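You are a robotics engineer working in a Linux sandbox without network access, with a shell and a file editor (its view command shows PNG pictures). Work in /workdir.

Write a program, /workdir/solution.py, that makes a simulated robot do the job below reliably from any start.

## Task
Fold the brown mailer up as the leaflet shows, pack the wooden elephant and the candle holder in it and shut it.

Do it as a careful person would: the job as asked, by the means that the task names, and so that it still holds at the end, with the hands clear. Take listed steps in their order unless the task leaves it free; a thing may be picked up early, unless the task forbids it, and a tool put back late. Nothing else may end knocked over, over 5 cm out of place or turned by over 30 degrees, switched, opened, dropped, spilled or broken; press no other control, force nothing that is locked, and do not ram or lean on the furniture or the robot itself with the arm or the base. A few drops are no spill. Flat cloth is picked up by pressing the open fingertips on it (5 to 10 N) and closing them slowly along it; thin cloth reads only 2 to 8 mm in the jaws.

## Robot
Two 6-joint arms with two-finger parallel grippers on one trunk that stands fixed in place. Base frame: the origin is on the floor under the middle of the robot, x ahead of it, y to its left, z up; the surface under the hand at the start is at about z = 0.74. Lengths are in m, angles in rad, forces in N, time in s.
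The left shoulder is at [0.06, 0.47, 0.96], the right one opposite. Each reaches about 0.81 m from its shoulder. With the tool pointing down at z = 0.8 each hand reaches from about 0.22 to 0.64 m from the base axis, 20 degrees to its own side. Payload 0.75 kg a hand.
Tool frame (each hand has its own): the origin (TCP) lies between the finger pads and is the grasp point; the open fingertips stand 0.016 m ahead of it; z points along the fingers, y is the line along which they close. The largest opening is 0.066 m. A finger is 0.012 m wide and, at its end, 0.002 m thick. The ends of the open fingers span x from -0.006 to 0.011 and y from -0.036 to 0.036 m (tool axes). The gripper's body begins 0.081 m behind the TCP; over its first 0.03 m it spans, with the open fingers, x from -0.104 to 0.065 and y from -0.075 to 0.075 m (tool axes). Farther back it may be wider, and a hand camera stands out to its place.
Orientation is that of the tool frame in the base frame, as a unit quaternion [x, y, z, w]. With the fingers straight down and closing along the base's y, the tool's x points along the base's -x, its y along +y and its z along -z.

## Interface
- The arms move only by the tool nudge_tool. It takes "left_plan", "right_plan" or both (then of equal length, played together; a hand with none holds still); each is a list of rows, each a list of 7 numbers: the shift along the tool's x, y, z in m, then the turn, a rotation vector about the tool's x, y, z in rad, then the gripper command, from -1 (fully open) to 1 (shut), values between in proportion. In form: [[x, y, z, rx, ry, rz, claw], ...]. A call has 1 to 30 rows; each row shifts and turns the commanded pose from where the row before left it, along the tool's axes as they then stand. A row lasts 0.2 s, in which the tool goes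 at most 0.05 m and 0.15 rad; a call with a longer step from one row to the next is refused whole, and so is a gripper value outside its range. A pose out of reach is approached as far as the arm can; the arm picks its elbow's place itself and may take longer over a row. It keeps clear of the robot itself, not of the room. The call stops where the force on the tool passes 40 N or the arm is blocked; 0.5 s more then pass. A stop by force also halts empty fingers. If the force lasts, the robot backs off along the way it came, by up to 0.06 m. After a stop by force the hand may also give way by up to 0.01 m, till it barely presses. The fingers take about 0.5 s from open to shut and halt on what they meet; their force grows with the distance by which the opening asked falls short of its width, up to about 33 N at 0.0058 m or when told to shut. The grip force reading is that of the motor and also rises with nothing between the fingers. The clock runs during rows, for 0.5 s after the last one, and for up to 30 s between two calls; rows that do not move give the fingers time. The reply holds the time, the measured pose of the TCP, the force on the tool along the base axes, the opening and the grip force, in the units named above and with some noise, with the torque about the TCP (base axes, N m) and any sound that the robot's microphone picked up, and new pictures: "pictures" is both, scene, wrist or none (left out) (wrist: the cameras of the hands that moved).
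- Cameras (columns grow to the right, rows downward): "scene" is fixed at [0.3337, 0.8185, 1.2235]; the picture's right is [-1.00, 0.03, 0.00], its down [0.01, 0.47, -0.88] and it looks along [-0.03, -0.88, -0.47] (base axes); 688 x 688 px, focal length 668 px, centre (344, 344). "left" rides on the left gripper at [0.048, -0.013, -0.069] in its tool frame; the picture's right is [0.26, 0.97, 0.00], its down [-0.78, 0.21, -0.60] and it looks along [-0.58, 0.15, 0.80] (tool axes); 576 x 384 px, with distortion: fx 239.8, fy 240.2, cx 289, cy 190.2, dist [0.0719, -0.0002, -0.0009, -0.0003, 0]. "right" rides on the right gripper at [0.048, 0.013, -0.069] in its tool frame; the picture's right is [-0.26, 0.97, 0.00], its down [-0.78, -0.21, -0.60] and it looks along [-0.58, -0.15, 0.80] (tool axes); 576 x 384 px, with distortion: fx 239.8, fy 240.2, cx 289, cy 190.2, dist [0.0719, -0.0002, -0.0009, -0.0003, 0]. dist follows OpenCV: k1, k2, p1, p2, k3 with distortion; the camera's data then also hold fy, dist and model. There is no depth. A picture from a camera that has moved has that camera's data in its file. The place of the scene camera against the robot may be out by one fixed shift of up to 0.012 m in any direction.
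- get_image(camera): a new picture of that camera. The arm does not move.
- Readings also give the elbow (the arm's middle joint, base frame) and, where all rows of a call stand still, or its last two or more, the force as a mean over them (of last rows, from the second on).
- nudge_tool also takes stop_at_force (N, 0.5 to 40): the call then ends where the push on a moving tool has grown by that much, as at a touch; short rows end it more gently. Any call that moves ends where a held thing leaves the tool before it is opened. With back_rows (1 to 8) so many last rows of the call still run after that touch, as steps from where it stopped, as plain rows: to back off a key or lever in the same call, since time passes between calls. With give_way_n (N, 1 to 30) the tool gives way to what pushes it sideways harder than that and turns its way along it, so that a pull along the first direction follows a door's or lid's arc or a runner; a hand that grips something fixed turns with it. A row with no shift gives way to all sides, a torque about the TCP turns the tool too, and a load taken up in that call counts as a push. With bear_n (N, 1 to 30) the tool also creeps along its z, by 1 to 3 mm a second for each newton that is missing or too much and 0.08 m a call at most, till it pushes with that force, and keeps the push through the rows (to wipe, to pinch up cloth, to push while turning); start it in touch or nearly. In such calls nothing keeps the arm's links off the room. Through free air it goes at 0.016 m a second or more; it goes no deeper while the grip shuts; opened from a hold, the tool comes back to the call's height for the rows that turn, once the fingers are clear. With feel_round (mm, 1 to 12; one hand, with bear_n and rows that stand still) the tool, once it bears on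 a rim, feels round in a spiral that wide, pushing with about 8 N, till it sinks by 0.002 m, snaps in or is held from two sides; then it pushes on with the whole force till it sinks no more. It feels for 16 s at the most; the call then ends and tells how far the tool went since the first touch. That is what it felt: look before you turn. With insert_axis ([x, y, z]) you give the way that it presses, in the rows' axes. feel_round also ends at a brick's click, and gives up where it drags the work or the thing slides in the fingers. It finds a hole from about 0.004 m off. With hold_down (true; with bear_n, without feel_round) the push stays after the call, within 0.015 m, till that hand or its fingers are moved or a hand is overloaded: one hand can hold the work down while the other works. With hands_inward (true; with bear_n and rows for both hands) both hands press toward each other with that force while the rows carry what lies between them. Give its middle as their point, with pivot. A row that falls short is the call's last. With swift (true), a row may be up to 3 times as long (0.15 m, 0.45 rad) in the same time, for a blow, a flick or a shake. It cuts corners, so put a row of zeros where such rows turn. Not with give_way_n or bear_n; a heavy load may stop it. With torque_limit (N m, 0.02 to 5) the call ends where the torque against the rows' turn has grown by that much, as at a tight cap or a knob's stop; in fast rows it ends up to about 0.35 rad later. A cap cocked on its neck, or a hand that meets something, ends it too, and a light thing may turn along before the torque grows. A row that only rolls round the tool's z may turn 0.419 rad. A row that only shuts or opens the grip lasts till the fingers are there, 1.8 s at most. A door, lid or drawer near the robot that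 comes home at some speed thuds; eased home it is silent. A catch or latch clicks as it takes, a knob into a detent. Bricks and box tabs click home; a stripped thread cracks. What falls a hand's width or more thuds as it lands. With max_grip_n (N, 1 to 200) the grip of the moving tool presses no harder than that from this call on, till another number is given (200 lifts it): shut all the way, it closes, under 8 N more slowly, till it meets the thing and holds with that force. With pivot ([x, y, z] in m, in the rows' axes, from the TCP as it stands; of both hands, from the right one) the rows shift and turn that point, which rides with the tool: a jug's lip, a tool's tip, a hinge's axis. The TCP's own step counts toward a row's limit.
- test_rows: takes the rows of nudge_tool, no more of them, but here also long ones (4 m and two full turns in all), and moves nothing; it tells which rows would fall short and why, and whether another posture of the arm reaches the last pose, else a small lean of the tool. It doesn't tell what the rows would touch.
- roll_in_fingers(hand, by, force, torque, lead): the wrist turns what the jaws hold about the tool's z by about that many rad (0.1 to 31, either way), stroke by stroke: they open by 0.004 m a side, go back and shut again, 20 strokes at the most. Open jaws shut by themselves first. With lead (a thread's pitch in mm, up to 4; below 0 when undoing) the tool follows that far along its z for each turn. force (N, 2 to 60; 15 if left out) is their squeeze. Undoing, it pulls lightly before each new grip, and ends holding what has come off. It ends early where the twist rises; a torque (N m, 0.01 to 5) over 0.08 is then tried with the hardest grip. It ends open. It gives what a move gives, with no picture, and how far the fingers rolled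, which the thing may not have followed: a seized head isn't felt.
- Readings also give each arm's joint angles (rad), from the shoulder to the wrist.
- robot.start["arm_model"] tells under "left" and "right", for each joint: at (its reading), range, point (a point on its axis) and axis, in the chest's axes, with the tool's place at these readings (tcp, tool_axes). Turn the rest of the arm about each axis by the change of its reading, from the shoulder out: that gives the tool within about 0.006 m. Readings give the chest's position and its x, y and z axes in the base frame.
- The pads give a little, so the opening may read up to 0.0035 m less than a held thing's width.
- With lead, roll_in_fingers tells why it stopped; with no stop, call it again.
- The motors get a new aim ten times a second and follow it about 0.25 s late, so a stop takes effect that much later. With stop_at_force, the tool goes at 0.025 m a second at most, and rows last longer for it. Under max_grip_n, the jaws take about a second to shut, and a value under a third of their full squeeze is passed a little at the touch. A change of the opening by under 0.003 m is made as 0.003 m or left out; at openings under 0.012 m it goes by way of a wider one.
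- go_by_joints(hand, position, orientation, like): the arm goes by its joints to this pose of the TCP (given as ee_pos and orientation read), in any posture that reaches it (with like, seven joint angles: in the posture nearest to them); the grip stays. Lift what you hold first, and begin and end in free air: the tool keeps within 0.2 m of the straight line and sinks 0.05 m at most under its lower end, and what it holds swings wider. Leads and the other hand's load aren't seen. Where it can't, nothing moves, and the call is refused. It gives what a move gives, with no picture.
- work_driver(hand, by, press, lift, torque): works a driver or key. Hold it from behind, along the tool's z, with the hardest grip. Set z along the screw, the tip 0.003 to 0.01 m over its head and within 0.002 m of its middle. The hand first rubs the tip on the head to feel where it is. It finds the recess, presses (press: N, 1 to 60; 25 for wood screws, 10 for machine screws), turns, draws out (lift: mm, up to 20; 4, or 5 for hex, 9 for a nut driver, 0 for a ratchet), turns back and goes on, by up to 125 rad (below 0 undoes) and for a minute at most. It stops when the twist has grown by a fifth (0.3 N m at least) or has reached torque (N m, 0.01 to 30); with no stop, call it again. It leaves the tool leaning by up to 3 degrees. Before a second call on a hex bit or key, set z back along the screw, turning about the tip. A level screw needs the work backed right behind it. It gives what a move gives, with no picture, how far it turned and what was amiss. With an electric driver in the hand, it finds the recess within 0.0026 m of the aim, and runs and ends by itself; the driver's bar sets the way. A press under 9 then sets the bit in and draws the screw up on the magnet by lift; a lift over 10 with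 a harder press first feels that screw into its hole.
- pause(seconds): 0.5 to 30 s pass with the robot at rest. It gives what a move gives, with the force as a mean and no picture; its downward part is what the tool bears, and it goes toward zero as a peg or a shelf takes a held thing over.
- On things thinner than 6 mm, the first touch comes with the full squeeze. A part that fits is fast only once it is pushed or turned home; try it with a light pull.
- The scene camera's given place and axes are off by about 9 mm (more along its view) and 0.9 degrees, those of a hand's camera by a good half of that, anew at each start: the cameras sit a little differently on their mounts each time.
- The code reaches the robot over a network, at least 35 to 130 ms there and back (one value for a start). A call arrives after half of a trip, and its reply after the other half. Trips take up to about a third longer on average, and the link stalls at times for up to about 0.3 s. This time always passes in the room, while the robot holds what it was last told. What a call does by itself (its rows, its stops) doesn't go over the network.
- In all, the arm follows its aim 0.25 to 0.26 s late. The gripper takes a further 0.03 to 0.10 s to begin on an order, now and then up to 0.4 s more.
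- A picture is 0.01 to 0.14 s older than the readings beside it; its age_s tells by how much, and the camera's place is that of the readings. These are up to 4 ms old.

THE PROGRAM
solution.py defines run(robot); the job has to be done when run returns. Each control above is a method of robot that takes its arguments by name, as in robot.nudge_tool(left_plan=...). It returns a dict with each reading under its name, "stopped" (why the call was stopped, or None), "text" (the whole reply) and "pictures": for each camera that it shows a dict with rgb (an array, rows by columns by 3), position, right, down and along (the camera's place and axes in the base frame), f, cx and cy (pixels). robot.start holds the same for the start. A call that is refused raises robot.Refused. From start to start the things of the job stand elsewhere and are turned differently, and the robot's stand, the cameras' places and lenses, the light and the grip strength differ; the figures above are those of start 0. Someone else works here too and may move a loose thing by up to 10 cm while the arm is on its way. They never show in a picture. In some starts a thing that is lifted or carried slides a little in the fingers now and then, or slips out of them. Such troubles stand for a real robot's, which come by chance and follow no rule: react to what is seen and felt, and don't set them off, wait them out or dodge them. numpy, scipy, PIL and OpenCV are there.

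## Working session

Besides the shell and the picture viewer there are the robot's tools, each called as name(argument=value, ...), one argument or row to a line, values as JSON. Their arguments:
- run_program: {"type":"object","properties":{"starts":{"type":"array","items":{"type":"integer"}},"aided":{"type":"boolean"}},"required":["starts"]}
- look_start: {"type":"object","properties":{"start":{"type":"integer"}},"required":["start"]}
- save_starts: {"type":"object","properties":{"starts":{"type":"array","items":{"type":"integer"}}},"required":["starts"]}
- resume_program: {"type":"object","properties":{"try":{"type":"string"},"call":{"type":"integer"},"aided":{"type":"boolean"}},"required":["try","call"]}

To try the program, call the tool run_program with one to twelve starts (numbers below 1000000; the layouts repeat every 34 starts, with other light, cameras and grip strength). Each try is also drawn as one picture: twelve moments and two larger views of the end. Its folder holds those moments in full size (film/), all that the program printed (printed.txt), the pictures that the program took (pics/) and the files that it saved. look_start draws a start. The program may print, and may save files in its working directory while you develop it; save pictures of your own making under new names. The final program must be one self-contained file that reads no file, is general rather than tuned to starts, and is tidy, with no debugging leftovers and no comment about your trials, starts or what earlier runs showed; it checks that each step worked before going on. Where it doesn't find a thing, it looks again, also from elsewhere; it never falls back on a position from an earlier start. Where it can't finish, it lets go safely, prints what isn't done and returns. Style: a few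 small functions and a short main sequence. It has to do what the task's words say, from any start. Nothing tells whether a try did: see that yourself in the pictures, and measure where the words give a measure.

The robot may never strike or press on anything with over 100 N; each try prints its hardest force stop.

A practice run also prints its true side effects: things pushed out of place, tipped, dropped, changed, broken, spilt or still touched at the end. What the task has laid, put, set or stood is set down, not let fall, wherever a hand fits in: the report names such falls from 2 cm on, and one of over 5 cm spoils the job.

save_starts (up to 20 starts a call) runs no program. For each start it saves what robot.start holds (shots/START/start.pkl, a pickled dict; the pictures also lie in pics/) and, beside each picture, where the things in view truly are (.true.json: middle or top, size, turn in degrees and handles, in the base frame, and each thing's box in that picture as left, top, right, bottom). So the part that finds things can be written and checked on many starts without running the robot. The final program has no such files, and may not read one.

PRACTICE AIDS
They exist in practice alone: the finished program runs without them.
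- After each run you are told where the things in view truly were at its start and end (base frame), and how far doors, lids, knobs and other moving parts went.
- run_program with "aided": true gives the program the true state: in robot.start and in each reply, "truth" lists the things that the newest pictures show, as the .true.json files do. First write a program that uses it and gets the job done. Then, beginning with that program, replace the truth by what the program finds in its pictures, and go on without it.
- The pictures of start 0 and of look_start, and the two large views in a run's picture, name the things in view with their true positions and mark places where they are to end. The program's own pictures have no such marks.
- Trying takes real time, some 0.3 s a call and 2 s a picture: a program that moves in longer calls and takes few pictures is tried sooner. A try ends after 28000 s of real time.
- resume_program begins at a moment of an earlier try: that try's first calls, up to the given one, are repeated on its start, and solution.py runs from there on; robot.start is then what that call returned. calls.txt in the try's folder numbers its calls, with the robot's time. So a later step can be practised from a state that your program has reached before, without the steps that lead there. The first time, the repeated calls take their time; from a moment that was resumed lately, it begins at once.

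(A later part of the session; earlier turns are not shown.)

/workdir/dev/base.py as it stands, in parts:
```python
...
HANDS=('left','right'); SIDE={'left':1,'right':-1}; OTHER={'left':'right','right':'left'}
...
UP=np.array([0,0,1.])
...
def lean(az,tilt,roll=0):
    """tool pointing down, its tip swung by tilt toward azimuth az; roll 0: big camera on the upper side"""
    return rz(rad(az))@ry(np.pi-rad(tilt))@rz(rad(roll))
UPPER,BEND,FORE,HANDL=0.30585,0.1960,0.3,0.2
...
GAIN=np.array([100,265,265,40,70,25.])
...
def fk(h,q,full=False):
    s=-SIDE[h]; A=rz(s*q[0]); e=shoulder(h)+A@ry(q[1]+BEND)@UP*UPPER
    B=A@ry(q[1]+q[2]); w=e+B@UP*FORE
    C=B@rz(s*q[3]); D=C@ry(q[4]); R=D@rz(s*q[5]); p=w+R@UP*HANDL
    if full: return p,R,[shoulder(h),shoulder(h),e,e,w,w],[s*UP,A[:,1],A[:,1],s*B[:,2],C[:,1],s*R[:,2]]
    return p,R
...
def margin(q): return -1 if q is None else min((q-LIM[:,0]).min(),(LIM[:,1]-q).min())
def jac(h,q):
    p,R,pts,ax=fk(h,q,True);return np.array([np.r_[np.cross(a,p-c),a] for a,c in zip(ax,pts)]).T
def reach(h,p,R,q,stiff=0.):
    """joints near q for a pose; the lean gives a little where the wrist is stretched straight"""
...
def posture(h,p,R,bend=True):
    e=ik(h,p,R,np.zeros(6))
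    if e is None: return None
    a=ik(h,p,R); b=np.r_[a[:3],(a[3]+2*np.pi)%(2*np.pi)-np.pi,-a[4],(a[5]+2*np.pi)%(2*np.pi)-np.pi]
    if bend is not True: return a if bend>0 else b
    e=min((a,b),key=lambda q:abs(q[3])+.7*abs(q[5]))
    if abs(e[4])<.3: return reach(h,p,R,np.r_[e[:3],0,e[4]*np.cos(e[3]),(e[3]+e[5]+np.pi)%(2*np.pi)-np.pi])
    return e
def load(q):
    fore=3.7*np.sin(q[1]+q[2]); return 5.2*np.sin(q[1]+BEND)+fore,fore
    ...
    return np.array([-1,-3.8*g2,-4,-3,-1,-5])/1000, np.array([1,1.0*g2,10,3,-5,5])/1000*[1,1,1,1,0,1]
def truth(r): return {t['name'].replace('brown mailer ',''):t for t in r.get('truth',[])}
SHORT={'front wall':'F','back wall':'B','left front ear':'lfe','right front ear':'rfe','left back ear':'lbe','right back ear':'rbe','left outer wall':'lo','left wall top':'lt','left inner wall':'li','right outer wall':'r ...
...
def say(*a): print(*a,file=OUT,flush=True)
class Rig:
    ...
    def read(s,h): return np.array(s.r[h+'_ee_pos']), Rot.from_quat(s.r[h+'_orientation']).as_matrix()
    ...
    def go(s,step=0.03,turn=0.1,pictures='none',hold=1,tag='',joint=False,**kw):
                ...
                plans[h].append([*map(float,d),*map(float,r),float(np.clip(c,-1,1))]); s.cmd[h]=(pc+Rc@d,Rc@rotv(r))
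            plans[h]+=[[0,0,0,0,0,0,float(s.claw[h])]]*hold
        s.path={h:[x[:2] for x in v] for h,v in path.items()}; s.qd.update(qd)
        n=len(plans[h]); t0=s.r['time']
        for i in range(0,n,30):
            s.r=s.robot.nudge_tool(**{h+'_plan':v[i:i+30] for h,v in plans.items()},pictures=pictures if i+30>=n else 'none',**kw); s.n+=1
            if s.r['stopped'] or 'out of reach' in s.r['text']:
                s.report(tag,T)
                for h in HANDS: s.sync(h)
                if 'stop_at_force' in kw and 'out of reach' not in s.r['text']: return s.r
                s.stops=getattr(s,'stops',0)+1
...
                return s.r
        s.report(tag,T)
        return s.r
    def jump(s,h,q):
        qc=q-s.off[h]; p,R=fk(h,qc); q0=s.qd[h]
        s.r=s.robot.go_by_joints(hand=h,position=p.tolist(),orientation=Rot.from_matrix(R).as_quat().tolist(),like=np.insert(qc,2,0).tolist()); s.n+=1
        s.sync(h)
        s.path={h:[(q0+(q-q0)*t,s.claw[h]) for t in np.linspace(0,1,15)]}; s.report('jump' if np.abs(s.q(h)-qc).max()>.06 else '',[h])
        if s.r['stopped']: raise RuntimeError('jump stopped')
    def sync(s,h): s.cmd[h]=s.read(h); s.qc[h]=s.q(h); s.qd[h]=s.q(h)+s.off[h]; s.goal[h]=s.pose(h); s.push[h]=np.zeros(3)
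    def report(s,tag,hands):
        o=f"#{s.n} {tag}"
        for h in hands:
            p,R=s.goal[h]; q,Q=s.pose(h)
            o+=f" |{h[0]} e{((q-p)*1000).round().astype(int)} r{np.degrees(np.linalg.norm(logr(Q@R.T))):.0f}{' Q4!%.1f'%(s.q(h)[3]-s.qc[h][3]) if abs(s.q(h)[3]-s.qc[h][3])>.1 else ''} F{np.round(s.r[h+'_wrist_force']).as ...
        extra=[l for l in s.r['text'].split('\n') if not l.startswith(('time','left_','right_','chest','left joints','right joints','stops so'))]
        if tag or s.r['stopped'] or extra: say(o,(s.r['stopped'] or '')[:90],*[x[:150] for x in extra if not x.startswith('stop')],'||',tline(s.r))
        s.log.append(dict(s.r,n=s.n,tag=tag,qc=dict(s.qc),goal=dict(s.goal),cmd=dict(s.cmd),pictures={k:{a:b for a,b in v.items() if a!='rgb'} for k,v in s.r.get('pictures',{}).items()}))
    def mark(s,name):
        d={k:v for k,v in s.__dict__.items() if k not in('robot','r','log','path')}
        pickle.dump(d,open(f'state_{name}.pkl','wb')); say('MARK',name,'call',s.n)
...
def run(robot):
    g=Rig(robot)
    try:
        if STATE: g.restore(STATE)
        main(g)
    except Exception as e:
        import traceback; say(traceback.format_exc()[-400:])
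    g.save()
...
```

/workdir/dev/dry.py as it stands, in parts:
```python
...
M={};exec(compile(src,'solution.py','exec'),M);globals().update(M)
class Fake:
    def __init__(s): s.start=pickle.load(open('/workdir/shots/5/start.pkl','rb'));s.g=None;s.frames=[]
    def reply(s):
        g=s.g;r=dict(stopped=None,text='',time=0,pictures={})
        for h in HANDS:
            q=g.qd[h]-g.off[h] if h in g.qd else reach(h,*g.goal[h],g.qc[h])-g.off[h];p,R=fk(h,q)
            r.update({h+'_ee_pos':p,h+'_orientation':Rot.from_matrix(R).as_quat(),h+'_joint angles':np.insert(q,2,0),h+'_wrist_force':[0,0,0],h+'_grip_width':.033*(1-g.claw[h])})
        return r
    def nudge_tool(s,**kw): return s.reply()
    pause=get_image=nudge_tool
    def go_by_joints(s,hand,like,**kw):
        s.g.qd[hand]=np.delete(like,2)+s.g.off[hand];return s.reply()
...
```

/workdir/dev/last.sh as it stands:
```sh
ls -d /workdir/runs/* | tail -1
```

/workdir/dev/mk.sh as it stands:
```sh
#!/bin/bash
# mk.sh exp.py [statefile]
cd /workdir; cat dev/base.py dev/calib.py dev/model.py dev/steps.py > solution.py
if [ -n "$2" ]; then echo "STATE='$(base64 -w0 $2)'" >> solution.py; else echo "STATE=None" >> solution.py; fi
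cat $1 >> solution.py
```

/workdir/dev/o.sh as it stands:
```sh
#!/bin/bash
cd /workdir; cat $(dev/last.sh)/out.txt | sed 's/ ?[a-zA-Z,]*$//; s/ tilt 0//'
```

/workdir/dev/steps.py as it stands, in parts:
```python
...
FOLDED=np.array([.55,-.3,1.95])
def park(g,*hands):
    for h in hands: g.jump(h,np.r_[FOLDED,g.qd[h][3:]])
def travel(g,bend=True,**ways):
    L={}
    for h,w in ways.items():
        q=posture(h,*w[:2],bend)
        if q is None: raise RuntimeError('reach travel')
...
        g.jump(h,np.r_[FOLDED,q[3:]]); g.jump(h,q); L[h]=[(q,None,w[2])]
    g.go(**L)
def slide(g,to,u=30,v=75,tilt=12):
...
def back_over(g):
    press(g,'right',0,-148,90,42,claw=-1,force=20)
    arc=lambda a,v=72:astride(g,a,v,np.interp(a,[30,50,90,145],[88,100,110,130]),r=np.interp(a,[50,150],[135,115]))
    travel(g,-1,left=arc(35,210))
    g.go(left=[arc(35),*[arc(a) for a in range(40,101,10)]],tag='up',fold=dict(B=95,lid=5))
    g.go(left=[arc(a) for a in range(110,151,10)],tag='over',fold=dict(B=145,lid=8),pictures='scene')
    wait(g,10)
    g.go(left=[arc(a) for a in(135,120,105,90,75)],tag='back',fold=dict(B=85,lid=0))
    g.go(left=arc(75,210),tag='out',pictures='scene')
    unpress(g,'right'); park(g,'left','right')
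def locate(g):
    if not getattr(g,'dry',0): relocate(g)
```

```bash
cd /workdir; dev/o.sh
```

```text
#25 grab |l e[0 0 0] r0 F[-3  4 20] w0 |r e[-2  0  2] r0 F[-3 -4 25] w0  || [0.315, -0.04, 0.742] 3 
#26 slide |l e[ 4 -1  1] r0 F[ 9 -6  5] w0 |r e[ 8 -4  2] r1 F[ 8 -1 10] w0  || [0.259, -0.005, 0.742] 1 
#27 off |l e[ 2 -2 -5] r0 F[-1  1 -7] w0 |r e[-1  1 -6] r1 F[ 1  0 -6] w0  || [0.256, -0.004, 0.742] 1 
MARK p1 call 28
#33 press |r e[1 2 4] r1 F[-4 -5 24] w0  || [0.257, -0.003, 0.742] 1 
#37 edge |l e[ 3  2 -1] r1 F[-14  30  13] w66  || [0.257, -0.003, 0.742] 1 
#38 crack |l e[  4  11 -11] r2 F[-15  30  13] w66  || [0.258, -0.003, 0.742] 1 lw=39
#39 cracked |l e[ 4 -5  0] r0 F[11 -8 -4] w66  || [0.258, -0.003, 0.742] 1 lw=15
#45 press |r e[-1  1  2] r0 F[ 0 -4 28] w0  || [0.258, -0.002, 0.741] 1 lw=15
#50 under |l e[ 1  2 -2] r0 F[-7  6  5] w66  || [0.258, -0.002, 0.741] 1 B=1 lw=20
#51 raise |l e[11  8 -3] r2 F[ 9  7 -8] w66  || [0.259, -0.002, 0.741] 0 B=64 lid=8 lw=16
#52 wait 5  || [0.259, -0.003, 0.741] 0 B=65 lid=7 lw=16
#53 back |l e[ 1  0 -3] r1 F[ 6 -1 -8] w66  || [0.259, -0.003, 0.741] 0 B=31 lid=1 lw=16
MARK p2 call 55
```

View /workdir/runs/021_start5/film.png

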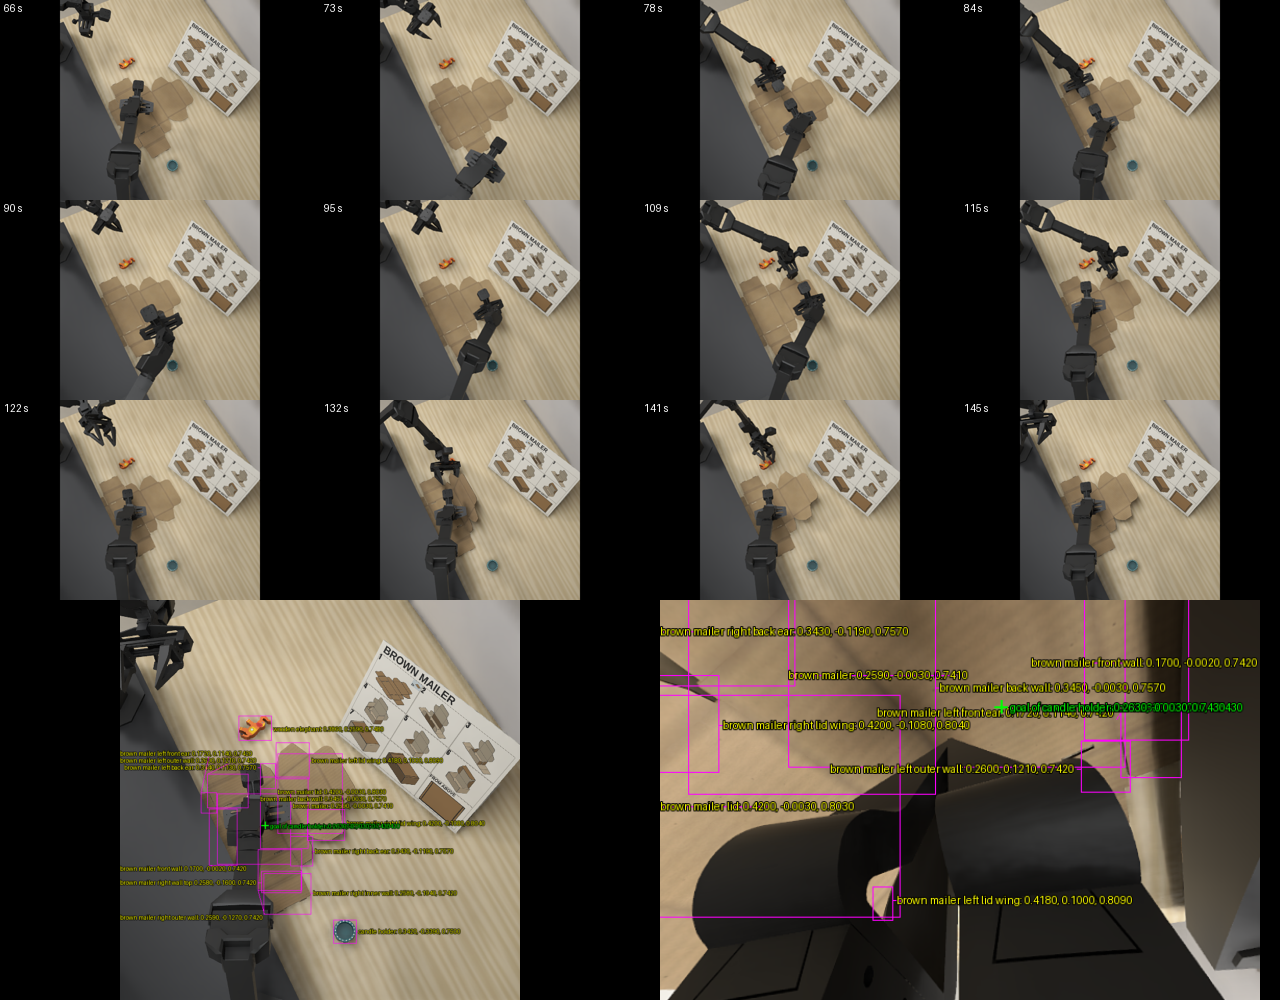

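```bash
cd /workdir; python - <<'E'
s=open('dev/steps.py').read()
s=s.replace("""    L={}
    for h,w in ways.items():
        q=posture(h,*w[:2],bend)
        if q is None: raise RuntimeError('reach travel')
        if np.abs(g.qd[h][:3]-FOLDED).max()>.06: g.jump(h,np.r_[FOLDED,g.qd[h][3:]])
""","""    L={}; park(g,*ways)
    for h,w in ways.items():
        q=posture(h,*w[:2],bend)
        if q is None: raise RuntimeError('reach travel')
""")
s=s.replace("for h in hands: g.jump(h,np.r_[FOLDED,g.qd[h][3:]])","for h in hands:\n        if np.abs(g.qd[h][:3]-FOLDED).max()>.06: g.jump(h,np.r_[FOLDED,g.qd[h][3:]])")
open('dev/steps.py','w').write(s)
E
cat > dev/e4.py <<'E'
def main(g):
    slide(g,np.array([.36,0,0]),u=20,v=115); locate(g)
    g.mark('p2b')
    back_over(g); locate(g)
    g.mark('p3')
E
dev/mk.sh dev/e4.py runs/021_start5/state_p2.pkl; python dev/dry.py up over
```

```text
calls 81
16  (15) l.bigcam/leaflet=-0@14
18 up (20) l.finger/lw=0@6 l.finger/lid=1@19
```

resume_program(
  try="021_start5",
  call=55,
  aided=true,
)

```text
start 5: the program ran to its end; ended at 171 s after 14 calls; force stops 1, the hardest at 40 N; side effects: gift box right roll is still touched; picture: runs/022_start5/film.png
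truly, at the start (base frame, m): brown mailer middle [0.315, -0.041, 0.741], turned -87.0 degrees; wooden elephant middle [0.385, 0.263, 0.748], turned -159.0 degrees; brown mailer inside top [0.319, -0.04, 0.743], turned -87.0 degrees; candle holder middle [0.342, -0.339, 0.75], turned -90.0 degrees; brown mailer right inner wall middle [0.325, -0.231, 0.741], turned to 0.0 degrees (shut 90.0, open 0.0); brown mailer right wall top middle [0.323, -0.198, 0.741], turned to 0.0 degrees (shut 90.0, open 0.0); brown mailer right back ear middle [0.409, -0.152, 0.741], turned to 0.0 degrees (shut 90.0, open 0.0); brown mailer right outer wall middle [0.321, -0.164, 0.741], turned to -0.0 degrees (shut 90.0, open 0.0); brown mailer right lid wing middle [0.498, -0.136, 0.741], turned to 0.0 degrees (shut 90.0, open 0.0); brown mailer right front ear middle [0.233, -0.161, 0.741], turned to -0.0 degrees (shut 90.0, open 0.0); brown mailer left outer wall middle [0.308, 0.083, 0.741], turned to -0.0 degrees (shut 90.0, open 0.0); brown mailer left wall top middle [0.306, 0.117, 0.741], turned to 0.0 degrees (shut 90.0, open 0.0); brown mailer left front ear middle [0.22, 0.071, 0.741], turned to -0.0 degrees (shut 90.0, open 0.0); brown mailer left inner wall middle [0.304, 0.15, 0.741], turned to 0.0 degrees (shut 90.0, open 0.0); brown mailer back wall middle [0.404, -0.036, 0.741], turned to -0.0 degrees (shut 90.0, open 0.0); brown mailer left back ear middle [0.397, 0.08, 0.741], turned to 0.0 degrees (shut 90.0, open 0.0)
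truly, at the end (base frame, m): brown mailer middle [0.351, 0.004, 0.742], turned -90.0 degrees; wooden elephant middle [0.386, 0.259, 0.748], turned -157.0 degrees; brown mailer inside top [0.355, 0.004, 0.743], turned -90.0 degrees; candle holder middle [0.342, -0.339, 0.75], turned -90.0 degrees; brown mailer right wall top middle [0.352, -0.154, 0.741], turned to 0.2 degrees (shut 90.0, open 0.0); brown mailer right inner wall middle [0.352, -0.187, 0.742], turned to 0.0 degrees (shut 90.0, open 0.0); brown mailer right outer wall middle [0.352, -0.12, 0.741], turned to -0.0 degrees (shut 90.0, open 0.0); brown mailer right front ear middle [0.264, -0.113, 0.742], turned to 0.0 degrees (shut 90.0, open 0.0); brown mailer right back ear middle [0.437, -0.112, 0.755], turned to 0.1 degrees (shut 90.0, open 0.0); brown mailer left outer wall middle [0.351, 0.128, 0.742], turned to 0.0 degrees (shut 90.0, open 0.0); brown mailer left back ear middle [0.435, 0.12, 0.755], turned to 0.0 degrees (shut 90.0, open 0.0); brown mailer left wall top middle [0.351, 0.162, 0.742], turned to 0.2 degrees (shut 90.0, open 0.0); brown mailer left inner wall middle [0.35, 0.195, 0.742], turned to 0.0 degrees (shut 90.0, open 0.0); brown mailer left front ear middle [0.263, 0.12, 0.742], turned to 0.0 degrees (shut 90.0, open 0.0); brown mailer left lid wing middle [0.513, 0.108, 0.803], turned to 15.9 degrees (shut 90.0, open 0.0); brown mailer back wall middle [0.437, 0.004, 0.756], turned to 27.9 degrees (shut 90.0, open 0.0)
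truly, parts that move: brown mailer right inner wall turns from 90 (shut) to 0 (open) degrees: 0 at the start, 0 to 0 on the way, 0 at the end; brown mailer right wall top turns from 90 (shut) to 0 (open) degrees: 0 at the start, 0 to 0.2 on the way, 0.2 at the end; brown mailer right back ear turns from 90 (shut) to 0 (open) degrees: 0 at the start, 0 to 0.1 on the way, 0.1 at the end; brown mailer right outer wall turns from 90 (shut) to 0 (open) degrees: -0 at the start, -0 to -0 on the way, -0 at the end; brown mailer right lid wing turns from 90 (shut) to 0 (open) degrees: 0 at the start, 0 to 0.1 on the way, 0.1 at the end; brown mailer right front ear turns from 90 (shut) to 0 (open) degrees: -0 at the start, -0 to -0 on the way, 0 at the end; brown mailer left outer wall turns from 90 (shut) to 0 (open) degrees: -0 at the start, -0 to -0 on the way, 0 at the end; brown mailer left wall top turns from 90 (shut) to 0 (open) degrees: 0 at the start, 0 to 0.2 on the way, 0.2 at the end
```

```bash
cd /workdir; dev/o.sh; ls $(dev/last.sh)/pics; cat dev/mont.py
```

```text
#62 grab |l e[ 0 -3  0] r0 F[ 2  0 22] w0 |r e[0 3 2] r0 F[-1 -2 24] w0  || [0.259, -0.002, 0.741] 0 B=30
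#63 slide |l e[-8 -4  0] r1 F[-17   9  22] w0 |r e[-7  6  2] r1 F[-15 -10  22] w0  || [0.344, 0.001, 0.741] 0 B=28
#64 off |l e[-1 -2 -6] r1 F[ 0  2 -6] w0 |r e[-2  3 -7] r0 F[-1  0 -6] w0  || [0.349, 0.001, 0.742] 0 lw=16
MARK p2b call 64
#69 press |r e[0 0 5] r1 F[-1 -2  5] w66 stopped in row 8 (right hand): the force on the tool passed its limit at 40 N (the reading || [0.351, 0.004, 0.742] 0 B=28 lw=16
ess')
    ~~~~^^^^^^^^^^^^^^^^^^^^^^^^^^^^^^^^^^^^^^^^^^^^^^^^^^^^^^^^^^^^^^^^^^^^^^^^^^^^^^^^^^^^^^^^^^^^^^^^^^^^^^^^^^^^^^^^^^^^^^^^^^^^^^^^^^^^^^^^^^^^^^^^^^^^^^^^^^^^^^^^^^^
  File "solution.py", line 128, in go
    if s.stops>0 or 'out of reach' in s.r['text']: raise RuntimeError('stopped')
                                                   ^^^^^^^^^^^^^^^^^^^^^^^^^^^^^
RuntimeError: stopped

import sys,cv2,numpy as np,glob
# usage: mont.py out cols width files...
out,cols,w=sys.argv[1],int(sys.argv[2]),int(sys.argv[3]);ims=[]
for f in sys.argv[4:]:
    a=cv2.imread(f);a=cv2.resize(a,(w,int(a.shape[0]*w/a.shape[1])),interpolation=cv2.INTER_AREA if w<a.shape[1] else cv2.INTER_CUBIC)
    cv2.putText(a,'/'.join(f.split('/')[-3::2])[:-4],(4,14),0,0.45,(0,0,255),1);ims.append(a)
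rows=[]
for i in range(0,len(ims),cols):
    r=ims[i:i+cols];h=max(a.shape[0] for a in r)
    r=[np.pad(a,((0,h-a.shape[0]),(0,0),(0,0))) for a in r]+[np.zeros((h,w,3),np.uint8)]*(cols-len(r));rows.append(np.hstack(r))
cv2.imwrite(out,np.vstack(rows))ls: cannot access '/workdir/runs/022_start5/pics': No such file or directory
```

```bash
cd /workdir; cat > /tmp/kp2.py <<'E'
NOOUT=1
exec(open('/workdir/dev/base.py').read())
import glob
X=[];Y=[]
for d in sorted(glob.glob('/workdir/runs/0*_start5'))[:20]:
    if d[-10:-7]>='020': continue
    try: L=pickle.load(open(d+'/log.pkl','rb'))
    except Exception as e: continue
    bad=False
    for r in L:
        if r['stopped'] or 'out of reach' in r['text']: bad=True
        if bad or 'cmd' not in r: continue
        for h in HANDS:
            q=np.delete(r[h+'_joint angles'],2);p=np.array(r[h+'_ee_pos']);R=Rot.from_quat(r[h+'_orientation']).as_matrix();q=reach(h,p,R,q)
            if abs(q[4])<.4: continue
            qc=reach(h,*r['cmd'][h],q)
            if qc is None: continue
            W=np.r_[r[h+'_wrist_force'],r[h+'_ft_torque']];X.append(q-qc);Y.append(jac(h,q).T@W)
X=np.array(X);Y=np.array(Y);print(len(X))
for j in range(6):
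    A=np.c_[Y[:,j],np.ones(len(X))];c=least_squares(lambda c:A@c-X[:,j],[0,0],loss='cauchy',f_scale=.002).x;res=A@c-X[:,j];print(j,1/c[0],c[1]*1000,np.median(abs(res))*1000,np.percentile(abs(res),90)*1000,X[:,j].std()*1000)
for d in('021','022'):
  L=pickle.load(open(f'/workdir/runs/{d}_start5/log.pkl','rb'))
  for r in L[:16]:
    o=[]
    for h in HANDS:
        q=np.delete(r[h+'_joint angles'],2);p=np.array(r[h+'_ee_pos']);R=Rot.from_quat(r[h+'_orientation']).as_matrix();q=reach(h,p,R,q)
        W=np.r_[r[h+'_wrist_force'],r[h+'_ft_torque']];qe=q-jac(h,q).T@W/GAIN;o.append(((fk(h,qe)[0]-r['cmd'][h][0])*1000).round(1))
    print(r['n'],r['tag'],*o)
E
python /tmp/kp2.py
```

```text
759
0 178.75059211181343 -4.310272461052697 2.3316533924357166 7.22936098275599 6.166672024528396
1 263.401351154994 -1.5682066816309248 8.136495560148644 19.447240882503174 16.318636311662996
2 370.66474970189626 -0.589644961384584 2.3005357532630484 8.180033367008392 8.620793255755306
3 318.20160368143286 2.780775254600289 7.660043912386773 14.641302825553586 9.392648035568545
4 1411.8973418214684 0.3822687898372799 3.873629479904833 11.797801680716907 6.906620077570849
5 29.330506870736233 0.39068592974880834 6.083653878898155 16.521998105791006 9.356000151361796
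18  [ 4.9 -4.8  5.3] [-4.3 -3.9 -4.7]
19  [ 3.7 -3.1  5.5] [-4.5 -2.4 -4.5]
20  [ 6.8 -8.8  6.3] [-4.5 -2.6 -4.8]
21  [ 8.6 -8.2  4.6] [4.4 3.7 3.7]
22  [ 7.2 -7.6  4.1] [1.9 3.3 4.4]
23  [ 7.8 -7.1  4.5] [8.5 6.7 5.7]
24  [ 6.6 -6.9  1.7] [ 4.6  2.5 -1.8]
25 grab [ 3.6 -2.7 -1.2] [-0.6  0.9 -2.6]
26 slide [-9.3  1.5 -8.2] [-7.7 -1.1 -7.8]
27 off [ 2.8 -2.8 -8. ] [ -3.2   1.7 -10.3]
28  [-4.6  3.5 -7.6] [ 0.1 -0.1 -9.9]
29  [-4.9  3.1 -6.2] [-3.9 -4.4 -7.5]
30  [-6.   1.3 -6. ] [-7.5  0.6 -6.1]
31  [-5.6  1.9 -5.4] [13.1  0.9  6.3]
32  [-4.   3.8 -4.7] [10.9 -1.8 -3.6]
33 press [-4.6  2.6 -4.4] [ 0.6  0.  -1.9]
56  [-1.2  0.8  8.3] [-4.  -5.5 -7.4]
57  [0.5 0.9 2.7] [-4.  -4.3 -4.9]
58  [ 6.2 -6.9  4.7] [-3.8 -6.1 -5.8]
59  [ 4.9 -7.9  4.3] [-1.9  0.3 -0.1]
60  [ 3.8 -8.1  3.9] [5.7 8.1 5. ]
61  [ 3.1 -3.1 -3.2] [4.6 7.3 2.4]
62 grab [-4.1 -0.2 -5.1] [ 0.2  2.1 -2.6]
63 slide [16.4 -2.6  4.1] [12.4  7.1  4.3]
64 off [ -3.8  -5.4 -11.2] [ -3.    3.2 -12.6]
65  [ -0.   -0.6 -10.7] [-5.8 -2.9 -6.5]
66  [ -5.6  -3.9 -11.7] [-5.8  2.3 -4.2]
67  [ -4.1  -0.9 -12. ] [-3.3 -2.3 -5.3]
68  [ -5.1  -1.  -13.1] [-5.  -2.1 -6.3]
69 press [ -1.5  -3.8 -11.5] [ 6.5 10.9 23.2]
```

```bash
cd /workdir; cat > dev/e5.py <<'E'
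def main(g):
    h='left';R=g.robot
    def loop():
        o=[]
        for rows in([[.02,.02,.03,0,0,0,-1]]*2,[[-.02,-.02,-.03,0,0,0,-1]]*2):
            g.r=R.nudge_tool(left_plan=rows+[[0]*6+[-1]]*2);o.append(g.read(h)[0])
        return np.array(o)*1000
    g.go(left=(np.array([.33,.15,.88]),lean(-70,10)))
    p,Q=g.cmd[h];q=np.insert(g.qc[h],2,0)
    a=loop();a=loop();say((a[1]-p*1000).round(1))
    for d in([0,.1,.1],[0,0,-.08],[.1,-.1,0],[0,0,.002]):
        for pp in(p+d,p): g.r=R.go_by_joints(hand=h,position=pp.tolist(),orientation=Rot.from_matrix(Q).as_quat().tolist(),like=q.tolist())
        m=(g.read(h)[0]-p)*1000;g.r=R.pause(seconds=1);m2=(g.read(h)[0]-p)*1000
        b=loop();say('meas',m.round(1),m2.round(1),'loop',(b-a).round(1).ravel(),(loop()-a).round(1).ravel())
E
dev/mk.sh dev/e5.py runs/006_start5/state_cal.pkl
```

```text
(no output)
```

resume_program(
  try="006_start5",
  call=17,
)

```text
start 5: the program ran to its end; ended at 116 s after 33 calls; force stops 0; side effects: none; picture: runs/023_start5/film.png
truly, at the start (base frame, m): brown mailer middle [0.315, -0.041, 0.741], turned -87.0 degrees; wooden elephant middle [0.385, 0.263, 0.748], turned -159.0 degrees; brown mailer inside top [0.319, -0.04, 0.743], turned -87.0 degrees; candle holder middle [0.342, -0.339, 0.75], turned -90.0 degrees; brown mailer right inner wall middle [0.325, -0.231, 0.741], turned to 0.0 degrees (shut 90.0, open 0.0); brown mailer right wall top middle [0.323, -0.198, 0.741], turned to 0.0 degrees (shut 90.0, open 0.0); brown mailer right back ear middle [0.409, -0.152, 0.741], turned to 0.0 degrees (shut 90.0, open 0.0); brown mailer right outer wall middle [0.321, -0.164, 0.741], turned to -0.0 degrees (shut 90.0, open 0.0); brown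 mailer right lid wing middle [0.498, -0.136, 0.741], turned to 0.0 degrees (shut 90.0, open 0.0); brown mailer right front ear middle [0.233, -0.161, 0.741], turned to -0.0 degrees (shut 90.0, open 0.0); brown mailer left outer wall middle [0.308, 0.083, 0.741], turned to -0.0 degrees (shut 90.0, open 0.0); brown mailer left wall top middle [0.306, 0.117, 0.741], turned to 0.0 degrees (shut 90.0, open 0.0); brown mailer left front ear middle [0.22, 0.071, 0.741], turned to -0.0 degrees (shut 90.0, open 0.0); brown mailer left inner wall middle [0.304, 0.15, 0.741], turned to 0.0 degrees (shut 90.0, open 0.0); brown mailer back wall middle [0.404, -0.036, 0.741], turned to -0.0 degrees (shut 90.0, open 0.0); brown mailer left back ear middle [0.397, 0.08, 0.741], turned to 0.0 degrees (shut 90.0, open 0.0)
truly, at the end (base frame, m): brown mailer middle [0.315, -0.041, 0.741], turned -87.0 degrees; wooden elephant middle [0.385, 0.263, 0.748], turned -159.0 degrees; brown mailer inside top [0.319, -0.04, 0.743], turned -87.0 degrees; candle holder middle [0.342, -0.339, 0.75], turned -90.0 degrees; brown mailer left inner wall middle [0.304, 0.15, 0.741], turned to 0.0 degrees (shut 90.0, open 0.0); brown mailer left wall top middle [0.306, 0.117, 0.741], turned to 0.0 degrees (shut 90.0, open 0.0); brown mailer left outer wall middle [0.308, 0.083, 0.741], turned to -0.0 degrees (shut 90.0, open 0.0); brown mailer left back ear middle [0.397, 0.08, 0.741], turned to 0.0 degrees (shut 90.0, open 0.0); brown mailer left front ear middle [0.22, 0.071, 0.741], turned to -0.0 degrees (shut 90.0, open 0.0); brown mailer left lid wing middle [0.487, 0.073, 0.741], turned to 0.0 degrees (shut 90.0, open 0.0); brown mailer back wall middle [0.404, -0.036, 0.741], turned to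 -0.0 degrees (shut 90.0, open 0.0); brown mailer front wall middle [0.225, -0.045, 0.741], turned to 0.0 degrees (shut 90.0, open 0.0); brown mailer lid middle [0.492, -0.031, 0.741], turned to -0.0 degrees (shut 90.0, open 0.0); brown mailer right inner wall middle [0.325, -0.231, 0.741], turned to 0.0 degrees (shut 90.0, open 0.0); brown mailer right wall top middle [0.323, -0.198, 0.741], turned to 0.0 degrees (shut 90.0, open 0.0); brown mailer right outer wall middle [0.321, -0.164, 0.741], turned to -0.0 degrees (shut 90.0, open 0.0)
truly, parts that move: brown mailer right inner wall turns from 90 (shut) to 0 (open) degrees: 0 at the start, 0 to 0 on the way, 0 at the end; brown mailer right wall top turns from 90 (shut) to 0 (open) degrees: 0 at the start, 0 to 0 on the way, 0 at the end; brown mailer right back ear turns from 90 (shut) to 0 (open) degrees: 0 at the start, 0 to 0 on the way, 0 at the end; brown mailer right outer wall turns from 90 (shut) to 0 (open) degrees: -0 at the start, -0 to -0 on the way, -0 at the end; brown mailer right lid wing turns from 90 (shut) to 0 (open) degrees: 0 at the start, 0 to 0 on the way, 0 at the end; brown mailer right front ear turns from 90 (shut) to 0 (open) degrees: -0 at the start, -0 to -0 on the way, -0 at the end; brown mailer left outer wall turns from 90 (shut) to 0 (open) degrees: -0 at the start, -0 to -0 on the way, -0 at the end; brown mailer left wall top turns from 90 (shut) to 0 (open) degrees: 0 at the start, 0 to 0 on the way, 0 at the end
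```

```bash
cd /workdir; dev/o.sh
```

```text
[ -3.6   3.2 -12. ]
meas [-3.8  5.3 -4.2] [-3.5  4.  -4.9] loop [-1.8  4.4 -3.6 -1.5  2.2 -6.8] [ 0.3  2.2 -6.7 -0.8  3.2 -5.8]
meas [ -5.2   5.6 -18.9] [ -4.9   5.  -16.9] loop [ 0.6  2.6 -7.1 -0.5  2.2 -6.8] [ 1.2  2.5 -7.5  0.2  2.  -7.7]
meas [ -0.6   2.3 -14.1] [ -1.6   3.3 -14. ] loop [ 0.4  3.7 -5.9 -0.2  4.3 -5.7] [ 1.9  4.7 -5.4 -0.5  2.  -6.2]
meas [ -4.4   5.4 -16. ] [ -3.9   4.8 -15.4] loop [-0.8  4.3 -7.5 -1.8  3.2 -7.2] [-0.4  5.4 -6.7 -3.2  4.  -6.1]
```

```bash
cd /workdir; python - <<'E'
s=open('dev/base.py').read()
s=s.replace("""        s.sync(h)
        s.path""","""        s.cmd[h]=(p,R); s.qc[h]=qc; s.qd[h]=q; s.goal[h]=fk(h,q); s.push[h]=np.zeros(3)
        s.path""")
open('dev/base.py','w').write(s)
E
cat > dev/e5.py <<'E'
def deadband(q): return np.zeros(6),np.zeros(6)
def main(g):
    rng=np.random.default_rng(int(g.r['left_ee_pos'][0]*1e5));D=[]
    park(g,*HANDS)
    for h in HANDS:
        s=SIDE[h]
        for k in range(8):
            while True:
                q=posture(h,np.array([rng.uniform(.25,.48),s*rng.uniform(-.08,.2),rng.uniform(.86,.94)]),lean(s*rng.uniform(-150,-30),rng.choice([5,10,55,65]),rng.choice([0,-90,90])))
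                if q is not None and margin(q)>.25 and abs(q[4])>.4 and fk(h,q)[0][2]>.86: break
            try: g.jump(h,np.r_[FOLDED,q[3:]]);g.jump(h,q)
            except g.robot.Refused as e: say('ref',str(e)[:200]);continue
            for i in range(4):
                d=rng.choice([-1,1],6)*rng.uniform(.04,.07,6)*(1 if i%2==0 else 0)+(-d if i%2 else 0)
                g.go(**{h:(g.qd[h]+d,None)});D.append((s,g.qc[h],g.q(h),d))
        park(g,h)
    pickle.dump(D,open('D.pkl','wb'))
E
dev/mk.sh dev/e5.py
```

```text
(no output)
```

run_program(
  starts=[5,6],
)

```text
start 5: the program ran to its end; ended at 160 s after 100 calls; force stops 0; side effects: none; picture: runs/024_start5/film.png
truly, at the start (base frame, m): brown mailer middle [0.315, -0.041, 0.741], turned -87.0 degrees; wooden elephant middle [0.385, 0.263, 0.748], turned -159.0 degrees; brown mailer inside top [0.319, -0.04, 0.743], turned -87.0 degrees; candle holder middle [0.342, -0.339, 0.75], turned -90.0 degrees; brown mailer right inner wall middle [0.325, -0.231, 0.741], turned to 0.0 degrees (shut 90.0, open 0.0); brown mailer right wall top middle [0.323, -0.198, 0.741], turned to 0.0 degrees (shut 90.0, open 0.0); brown mailer right back ear middle [0.409, -0.152, 0.741], turned to 0.0 degrees (shut 90.0, open 0.0); brown mailer right outer wall middle [0.321, -0.164, 0.741], turned to -0.0 degrees (shut 90.0, open 0.0); brown mailer right lid wing middle [0.498, -0.136, 0.741], turned to 0.0 degrees (shut 90.0, open 0.0); brown mailer right front ear middle [0.233, -0.161, 0.741], turned to -0.0 degrees (shut 90.0, open 0.0); brown mailer left outer wall middle [0.308, 0.083, 0.741], turned to -0.0 degrees (shut 90.0, open 0.0); brown mailer left wall top middle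 [0.306, 0.117, 0.741], turned to 0.0 degrees (shut 90.0, open 0.0); brown mailer left front ear middle [0.22, 0.071, 0.741], turned to -0.0 degrees (shut 90.0, open 0.0); brown mailer left inner wall middle [0.304, 0.15, 0.741], turned to 0.0 degrees (shut 90.0, open 0.0); brown mailer back wall middle [0.404, -0.036, 0.741], turned to -0.0 degrees (shut 90.0, open 0.0); brown mailer left back ear middle [0.397, 0.08, 0.741], turned to 0.0 degrees (shut 90.0, open 0.0)
truly, at the end (base frame, m): brown mailer middle [0.315, -0.041, 0.741], turned -87.0 degrees; wooden elephant middle [0.385, 0.263, 0.748], turned -159.0 degrees; brown mailer inside top [0.319, -0.04, 0.743], turned -87.0 degrees; candle holder middle [0.342, -0.339, 0.75], turned -90.0 degrees; brown mailer right inner wall middle [0.325, -0.231, 0.741], turned to 0.0 degrees (shut 90.0, open 0.0); brown mailer right wall top middle [0.323, -0.198, 0.741], turned to 0.0 degrees (shut 90.0, open 0.0); brown mailer right outer wall middle [0.321, -0.164, 0.741], turned to -0.0 degrees (shut 90.0, open 0.0); brown mailer right back ear middle [0.409, -0.152, 0.741], turned to 0.0 degrees (shut 90.0, open 0.0); brown mailer right front ear middle [0.233, -0.161, 0.741], turned to -0.0 degrees (shut 90.0, open 0.0); brown mailer right lid wing middle [0.498, -0.136, 0.741], turned to 0.0 degrees (shut 90.0, open 0.0); brown mailer back wall middle [0.404, -0.036, 0.741], turned to -0.0 degrees (shut 90.0, open 0.0); brown mailer front wall middle [0.225, -0.045, 0.741], turned to 0.0 degrees (shut 90.0, open 0.0); brown mailer lid middle [0.492, -0.031, 0.741], turned to -0.0 degrees (shut 90.0, open 0.0); brown mailer left inner wall middle [0.304, 0.15, 0.741], turned to 0.0 degrees (shut 90.0, open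 0.0); brown mailer left wall top middle [0.306, 0.117, 0.741], turned to 0.0 degrees (shut 90.0, open 0.0)
truly, parts that move: brown mailer right inner wall turns from 90 (shut) to 0 (open) degrees: 0 at the start, 0 to 0 on the way, 0 at the end; brown mailer right wall top turns from 90 (shut) to 0 (open) degrees: 0 at the start, 0 to 0 on the way, 0 at the end; brown mailer right back ear turns from 90 (shut) to 0 (open) degrees: 0 at the start, 0 to 0 on the way, 0 at the end; brown mailer right outer wall turns from 90 (shut) to 0 (open) degrees: -0 at the start, -0 to -0 on the way, -0 at the end; brown mailer right lid wing turns from 90 (shut) to 0 (open) degrees: 0 at the start, 0 to 0 on the way, 0 at the end; brown mailer right front ear turns from 90 (shut) to 0 (open) degrees: -0 at the start, -0 to -0 on the way, -0 at the end; brown mailer left outer wall turns from 90 (shut) to 0 (open) degrees: -0 at the start, -0 to -0 on the way, -0 at the end; brown mailer left wall top turns from 90 (shut) to 0 (open) degrees: 0 at the start, 0 to 0 on the way, 0 at the end

start 6: the program ran to its end; ended at 147 s after 95 calls; force stops 0; side effects: none; picture: runs/024_start6/film.png
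truly, at the start (base frame, m): brown mailer middle [0.271, 0.011, 0.741], turned -117.0 degrees; wooden elephant middle [0.288, 0.389, 0.748], turned -160.0 degrees; brown mailer inside top [0.274, 0.009, 0.743], turned -117.0 degrees; candle holder middle [0.321, -0.273, 0.75], turned -97.0 degrees; brown mailer right back ear middle [0.296, -0.133, 0.741], turned to 0.0 degrees (shut 90.0, open 0.0); brown mailer right lid wing middle [0.382, -0.164, 0.741], turned to 0.0 degrees (shut 90.0, open 0.0); brown mailer back wall middle [0.351, -0.03, 0.741], turned to -0.0 degrees (shut 90.0, open 0.0); brown mailer lid middle [0.429, -0.07, 0.741], turned to -0.0 degrees (shut 90.0, open 0.0); brown mailer right outer wall middle [0.214, -0.099, 0.741], turned to -0.0 degrees (shut 90.0, open 0.0); brown mailer right wall top middle [0.199, -0.129, 0.741], turned to 0.0 degrees (shut 90.0, open 0.0); brown mailer right inner wall middle [0.183, -0.159, 0.741], turned to 0.0 degrees (shut 90.0, open 0.0); brown mailer tuck flap middle [0.504, -0.109, 0.741], turned to -0.0 degrees (shut 90.0, open 0.0); brown mailer left wall top middle [0.343, 0.151, 0.741], turned to 0.0 degrees (shut 90.0, open 0.0); brown mailer left outer wall middle [0.328, 0.121, 0.741], turned to -0.0 degrees (shut 90.0, open 0.0); brown mailer left lid wing middle [0.477, 0.022, 0.741], turned to 0.0 degrees (shut 90.0, open 0.0); brown mailer left back ear middle [0.402, 0.074, 0.741], turned to 0.0 degrees (shut 90.0, open 0.0)
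truly, at the end (base frame, m): brown mailer middle [0.271, 0.011, 0.741], turned -117.0 degrees; wooden elephant middle [0.288, 0.389, 0.748], turned -160.0 degrees; brown mailer inside top [0.274, 0.009, 0.743], turned -117.0 degrees; candle holder middle [0.321, -0.273, 0.75], turned -97.0 degrees; brown mailer left inner wall middle [0.358, 0.181, 0.741], turned to 0.0 degrees (shut 90.0, open 0.0); brown mailer left wall top middle [0.343, 0.151, 0.741], turned to 0.0 degrees (shut 90.0, open 0.0); brown mailer left front ear middle [0.246, 0.155, 0.741], turned to -0.0 degrees (shut 90.0, open 0.0); brown mailer left outer wall middle [0.328, 0.121, 0.741], turned to -0.0 degrees (shut 90.0, open 0.0); brown mailer left back ear middle [0.402, 0.074, 0.741], turned to 0.0 degrees (shut 90.0, open 0.0); brown mailer front wall middle [0.192, 0.052, 0.741], turned to 0.0 degrees (shut 90.0, open 0.0); brown mailer right wall top middle [0.199, -0.129, 0.741], turned to 0.0 degrees (shut 90.0, open 0.0); brown mailer right outer wall middle [0.214, -0.099, 0.741], turned to -0.0 degrees (shut 90.0, open 0.0); brown mailer left lid wing middle [0.477, 0.022, 0.741], turned to 0.0 degrees (shut 90.0, open 0.0); brown mailer right back ear middle [0.296, -0.133, 0.741], turned to 0.0 degrees (shut 90.0, open 0.0); brown mailer right inner wall middle [0.183, -0.159, 0.741], turned to 0.0 degrees (shut 90.0, open 0.0); brown mailer back wall middle [0.351, -0.03, 0.741], turned to -0.0 degrees (shut 90.0, open 0.0)
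truly, parts that move: brown mailer right back ear turns from 90 (shut) to 0 (open) degrees: 0 at the start, 0 to 0 on the way, 0 at the end; brown mailer right lid wing turns from 90 (shut) to 0 (open) degrees: 0 at the start, 0 to 0 on the way, 0 at the end; brown mailer back wall turns from 90 (shut) to 0 (open) degrees: -0 at the start, -0 to -0 on the way, -0 at the end; brown mailer lid turns from 90 (shut) to 0 (open) degrees: -0 at the start, -0 to -0 on the way, -0 at the end; brown mailer right outer wall turns from 90 (shut) to 0 (open) degrees: -0 at the start, -0 to -0 on the way, -0 at the end; brown mailer right wall top turns from 90 (shut) to 0 (open) degrees: 0 at the start, 0 to 0 on the way, 0 at the end; brown mailer right inner wall turns from 90 (shut) to 0 (open) degrees: 0 at the start, 0 to 0 on the way, 0 at the end; brown mailer tuck flap turns from 90 (shut) to 0 (open) degrees: -0 at the start, -0 to -0 on the way, -0 at the end
```

```bash
cd /workdir; cat > /tmp/db.py <<'E'
NOOUT=1
exec(open('/workdir/dev/base.py').read())
import glob
for f in sorted(glob.glob('/workdir/runs/*/D.pkl')):
    print(f,open(f[:-5]+'out.txt').read()[:300]);D=pickle.load(open(f,'rb'))
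    for s in(1,-1):
        S=[d for d in D if d[0]==s];qc,q,d=[np.array([x[i] for x in S]) for i in(1,2,3)];e=(qc-q)*1000;sg=np.sign(d);g2,g3=load(q.T);o=''
        g5=np.array([np.cross(fk('left',x*[s,1,1,s,1,s]*[s,1,1,s,1,s],True)[1][:,2],-UP)@fk('left',x,True)[3][4] for x in q])
        g4=np.array([np.cross(fk('left',x,True)[1][:,2],-UP)@fk('left',x,True)[3][3] for x in q])
        for j,L in enumerate([None,g2,g3,g4,g5,None]):
            A=np.c_[sg[:,j],np.ones(len(q))] if L is None else np.c_[sg[:,j],np.ones(len(q)),sg[:,j]*abs(L),L]
            if j in(1,2): A=A[:,2:]
            c=np.linalg.lstsq(A,e[:,j],rcond=None)[0];o+=f' j{j+1}{c.round(1)}±{(A@c-e[:,j]).std():.1f}'
        print(o)
E
python /tmp/db.py
```

```text
/workdir/runs/024_start5/D.pkl 
 j1[2.6 0.1]±1.7 j2[ 3.  -3.8]±3.0 j3[ 3.  -1.9]±3.7 j4[ 3.7  0.1 -1.6 -5.1]±4.1 j5[ 1.   0.8  7.3 -5.2]±2.8 j6[1.9 1.8]±4.6
 j1[ 2.6 -0.7]±2.2 j2[ 2.9 -3.6]±4.6 j3[ 2.3 -1.9]±6.6 j4[ 2.5  1.6 -1.8 -5.4]±2.9 j5[ 3.8 -0.5 -0.6 -3.8]±4.1 j6[ 3.7 -1.7]±4.4
/workdir/runs/024_start6/D.pkl ref it found no way there; nothing moved

 j1[2.9 0.8]±1.8 j2[ 3.1 -3.6]±5.3 j3[ 2.1 -1.7]±6.9 j4[ 2.8  0.  -0.  -5. ]±2.1 j5[ 2.7 -0.3  1.1 -5.7]±4.9 j6[3.2 0.3]±3.3
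 j1[ 3.3 -0.5]±2.1 j2[ 3.2 -3.7]±3.3 j3[ 2.5 -1.8]±4.5 j4[ 3.9  0.7 -0.6 -6.7]±2.8 j5[ 5.8 -0.7 -0.4 -5.5]±3.0 j6[ 3.5 -1.1]±3.6
```

```bash
cd /workdir; python - <<'E'
s=open('dev/base.py').read()
a=s.index('def load(q):');b=s.index('def truth(r)')
s=s[:a]+'''def deadband(q):
    """command minus position of each joint while it runs down / up"""
    _,R,_,ax=fk('right',q,True); hang=np.cross(UP,R[:,2]); fore=3.7*np.sin(q[1]+q[2]); upper=5.2*np.sin(q[1]+BEND)+fore
    sag=np.array([0,3.7*upper,1.8*fore,5.5*hang@ax[3],5*hang@ax[4],0]); rub=np.array([2.8,3*abs(upper),2.4*abs(fore),3.2,3.5,3.2])
    return (-sag-rub)/1000,(rub-sag)/1000
'''+s[b:]
a=s.index('    def jump(');b=s.index('    def sync(')
s=s[:a]+'''    def jump(s,h,q,depth=0):
        q0=s.qd[h]; lo,hi=deadband(q); o=s.qc[h]-q0+s.off[h]; o=np.clip(o+8*(q-q0),lo,hi); qc=q-s.off[h]+o; p,R=fk(h,qc)
        try: s.r=s.robot.go_by_joints(hand=h,position=p.tolist(),orientation=Rot.from_matrix(R).as_quat().tolist(),like=np.insert(qc,2,0).tolist()); s.n+=1
        except s.robot.Refused as e:
            say('refused',h,q0,q,str(e)[:80]); s.n+=1
            if depth>2: raise
            s.jump(h,(q0+q)/2,depth+1); return s.jump(h,q,depth+1)
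        s.cmd[h]=(p,R); s.qc[h]=qc; s.qd[h]=q; s.goal[h]=fk(h,q); s.push[h]=np.zeros(3)
        s.path={h:[(q0+(q-q0)*t,s.claw[h]) for t in np.linspace(0,1,15)]}; s.report('jump' if np.abs(s.q(h)-qc).max()>.08 else '',[h])
        if s.r['stopped']: raise RuntimeError('jump stopped')
'''+s[b:]
s=s.replace("traceback.format_exc()[-400:]","repr(e),[f.name+str(f.lineno) for f in traceback.extract_tb(e.__traceback__)]")
open('dev/base.py','w').write(s)
s=open('dev/dry.py').read()
s=s.replace("class Fake:","class Fake:\n    Refused=KeyboardInterrupt")
open('dev/dry.py','w').write(s)
s=open('dev/steps.py').read()
s=s.replace("claw=-1,force=20)","claw=-1,force=18)")
open('dev/steps.py','w').write(s)
E
cat > dev/e4.py <<'E'
def main(g):
    back_over(g); locate(g)
    g.mark('p3')
E
dev/mk.sh dev/e4.py runs/022_start5/state_p2b.pkl; python dev/dry.py up over
```

```text
calls 81
9 up (20) l.finger/lw=0@6 l.finger/lid=1@19
```

resume_program(
  try="022_start5",
  call=64,
  aided=true,
)

```text
start 5: the program ran to its end; ended at 209 s after 17 calls; force stops 0; side effects: none; picture: runs/025_start5/film.png
truly, at the start (base frame, m): brown mailer middle [0.315, -0.041, 0.741], turned -87.0 degrees; wooden elephant middle [0.385, 0.263, 0.748], turned -159.0 degrees; brown mailer inside top [0.319, -0.04, 0.743], turned -87.0 degrees; candle holder middle [0.342, -0.339, 0.75], turned -90.0 degrees; brown mailer right inner wall middle [0.325, -0.231, 0.741], turned to 0.0 degrees (shut 90.0, open 0.0); brown mailer right wall top middle [0.323, -0.198, 0.741], turned to 0.0 degrees (shut 90.0, open 0.0); brown mailer right back ear middle [0.409, -0.152, 0.741], turned to 0.0 degrees (shut 90.0, open 0.0); brown mailer right outer wall middle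 [0.321, -0.164, 0.741], turned to -0.0 degrees (shut 90.0, open 0.0); brown mailer right lid wing middle [0.498, -0.136, 0.741], turned to 0.0 degrees (shut 90.0, open 0.0); brown mailer right front ear middle [0.233, -0.161, 0.741], turned to -0.0 degrees (shut 90.0, open 0.0); brown mailer left outer wall middle [0.308, 0.083, 0.741], turned to -0.0 degrees (shut 90.0, open 0.0); brown mailer left wall top middle [0.306, 0.117, 0.741], turned to 0.0 degrees (shut 90.0, open 0.0); brown mailer left front ear middle [0.22, 0.071, 0.741], turned to -0.0 degrees (shut 90.0, open 0.0); brown mailer left inner wall middle [0.304, 0.15, 0.741], turned to 0.0 degrees (shut 90.0, open 0.0); brown mailer back wall middle [0.404, -0.036, 0.741], turned to -0.0 degrees (shut 90.0, open 0.0); brown mailer left back ear middle [0.397, 0.08, 0.741], turned to 0.0 degrees (shut 90.0, open 0.0)
truly, at the end (base frame, m): brown mailer middle [0.35, 0.001, 0.742], turned -90.0 degrees; wooden elephant middle [0.386, 0.259, 0.748], turned -157.0 degrees; brown mailer inside top [0.354, 0.001, 0.743], turned -90.0 degrees; candle holder middle [0.342, -0.339, 0.75], turned -90.0 degrees; brown mailer right lid wing middle [0.519, -0.104, 0.787], turned to 0.1 degrees (shut 90.0, open 0.0); brown mailer right back ear middle [0.435, -0.115, 0.753], turned to 0.1 degrees (shut 90.0, open 0.0); brown mailer right wall top middle [0.349, -0.157, 0.742], turned to 0.6 degrees (shut 90.0, open 0.0); brown mailer right outer wall middle [0.349, -0.123, 0.742], turned to -0.0 degrees (shut 90.0, open 0.0); brown mailer right inner wall middle [0.349, -0.19, 0.742], turned to 0.0 degrees (shut 90.0, open 0.0)
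truly, parts that move: brown mailer right inner wall turns from 90 (shut) to 0 (open) degrees: 0 at the start, 0 to 0 on the way, 0 at the end; brown mailer right wall top turns from 90 (shut) to 0 (open) degrees: 0 at the start, 0 to 0.6 on the way, 0.6 at the end; brown mailer right back ear turns from 90 (shut) to 0 (open) degrees: 0 at the start, 0 to 0.1 on the way, 0.1 at the end; brown mailer right outer wall turns from 90 (shut) to 0 (open) degrees: -0 at the start, -0.1 to -0 on the way, -0 at the end; brown mailer right lid wing turns from 90 (shut) to 0 (open) degrees: 0 at the start, 0 to 0.1 on the way, 0.1 at the end; brown mailer right front ear turns from 90 (shut) to 0 (open) degrees: -0 at the start, -0 to -0 on the way, 0 at the end; brown mailer left outer wall turns from 90 (shut) to 0 (open) degrees: -0 at the start, -0 to -0 on the way, 0 at the end; brown mailer left wall top turns from 90 (shut) to 0 (open) degrees: 0 at the start, 0 to 0.2 on the way, 0.2 at the end
```

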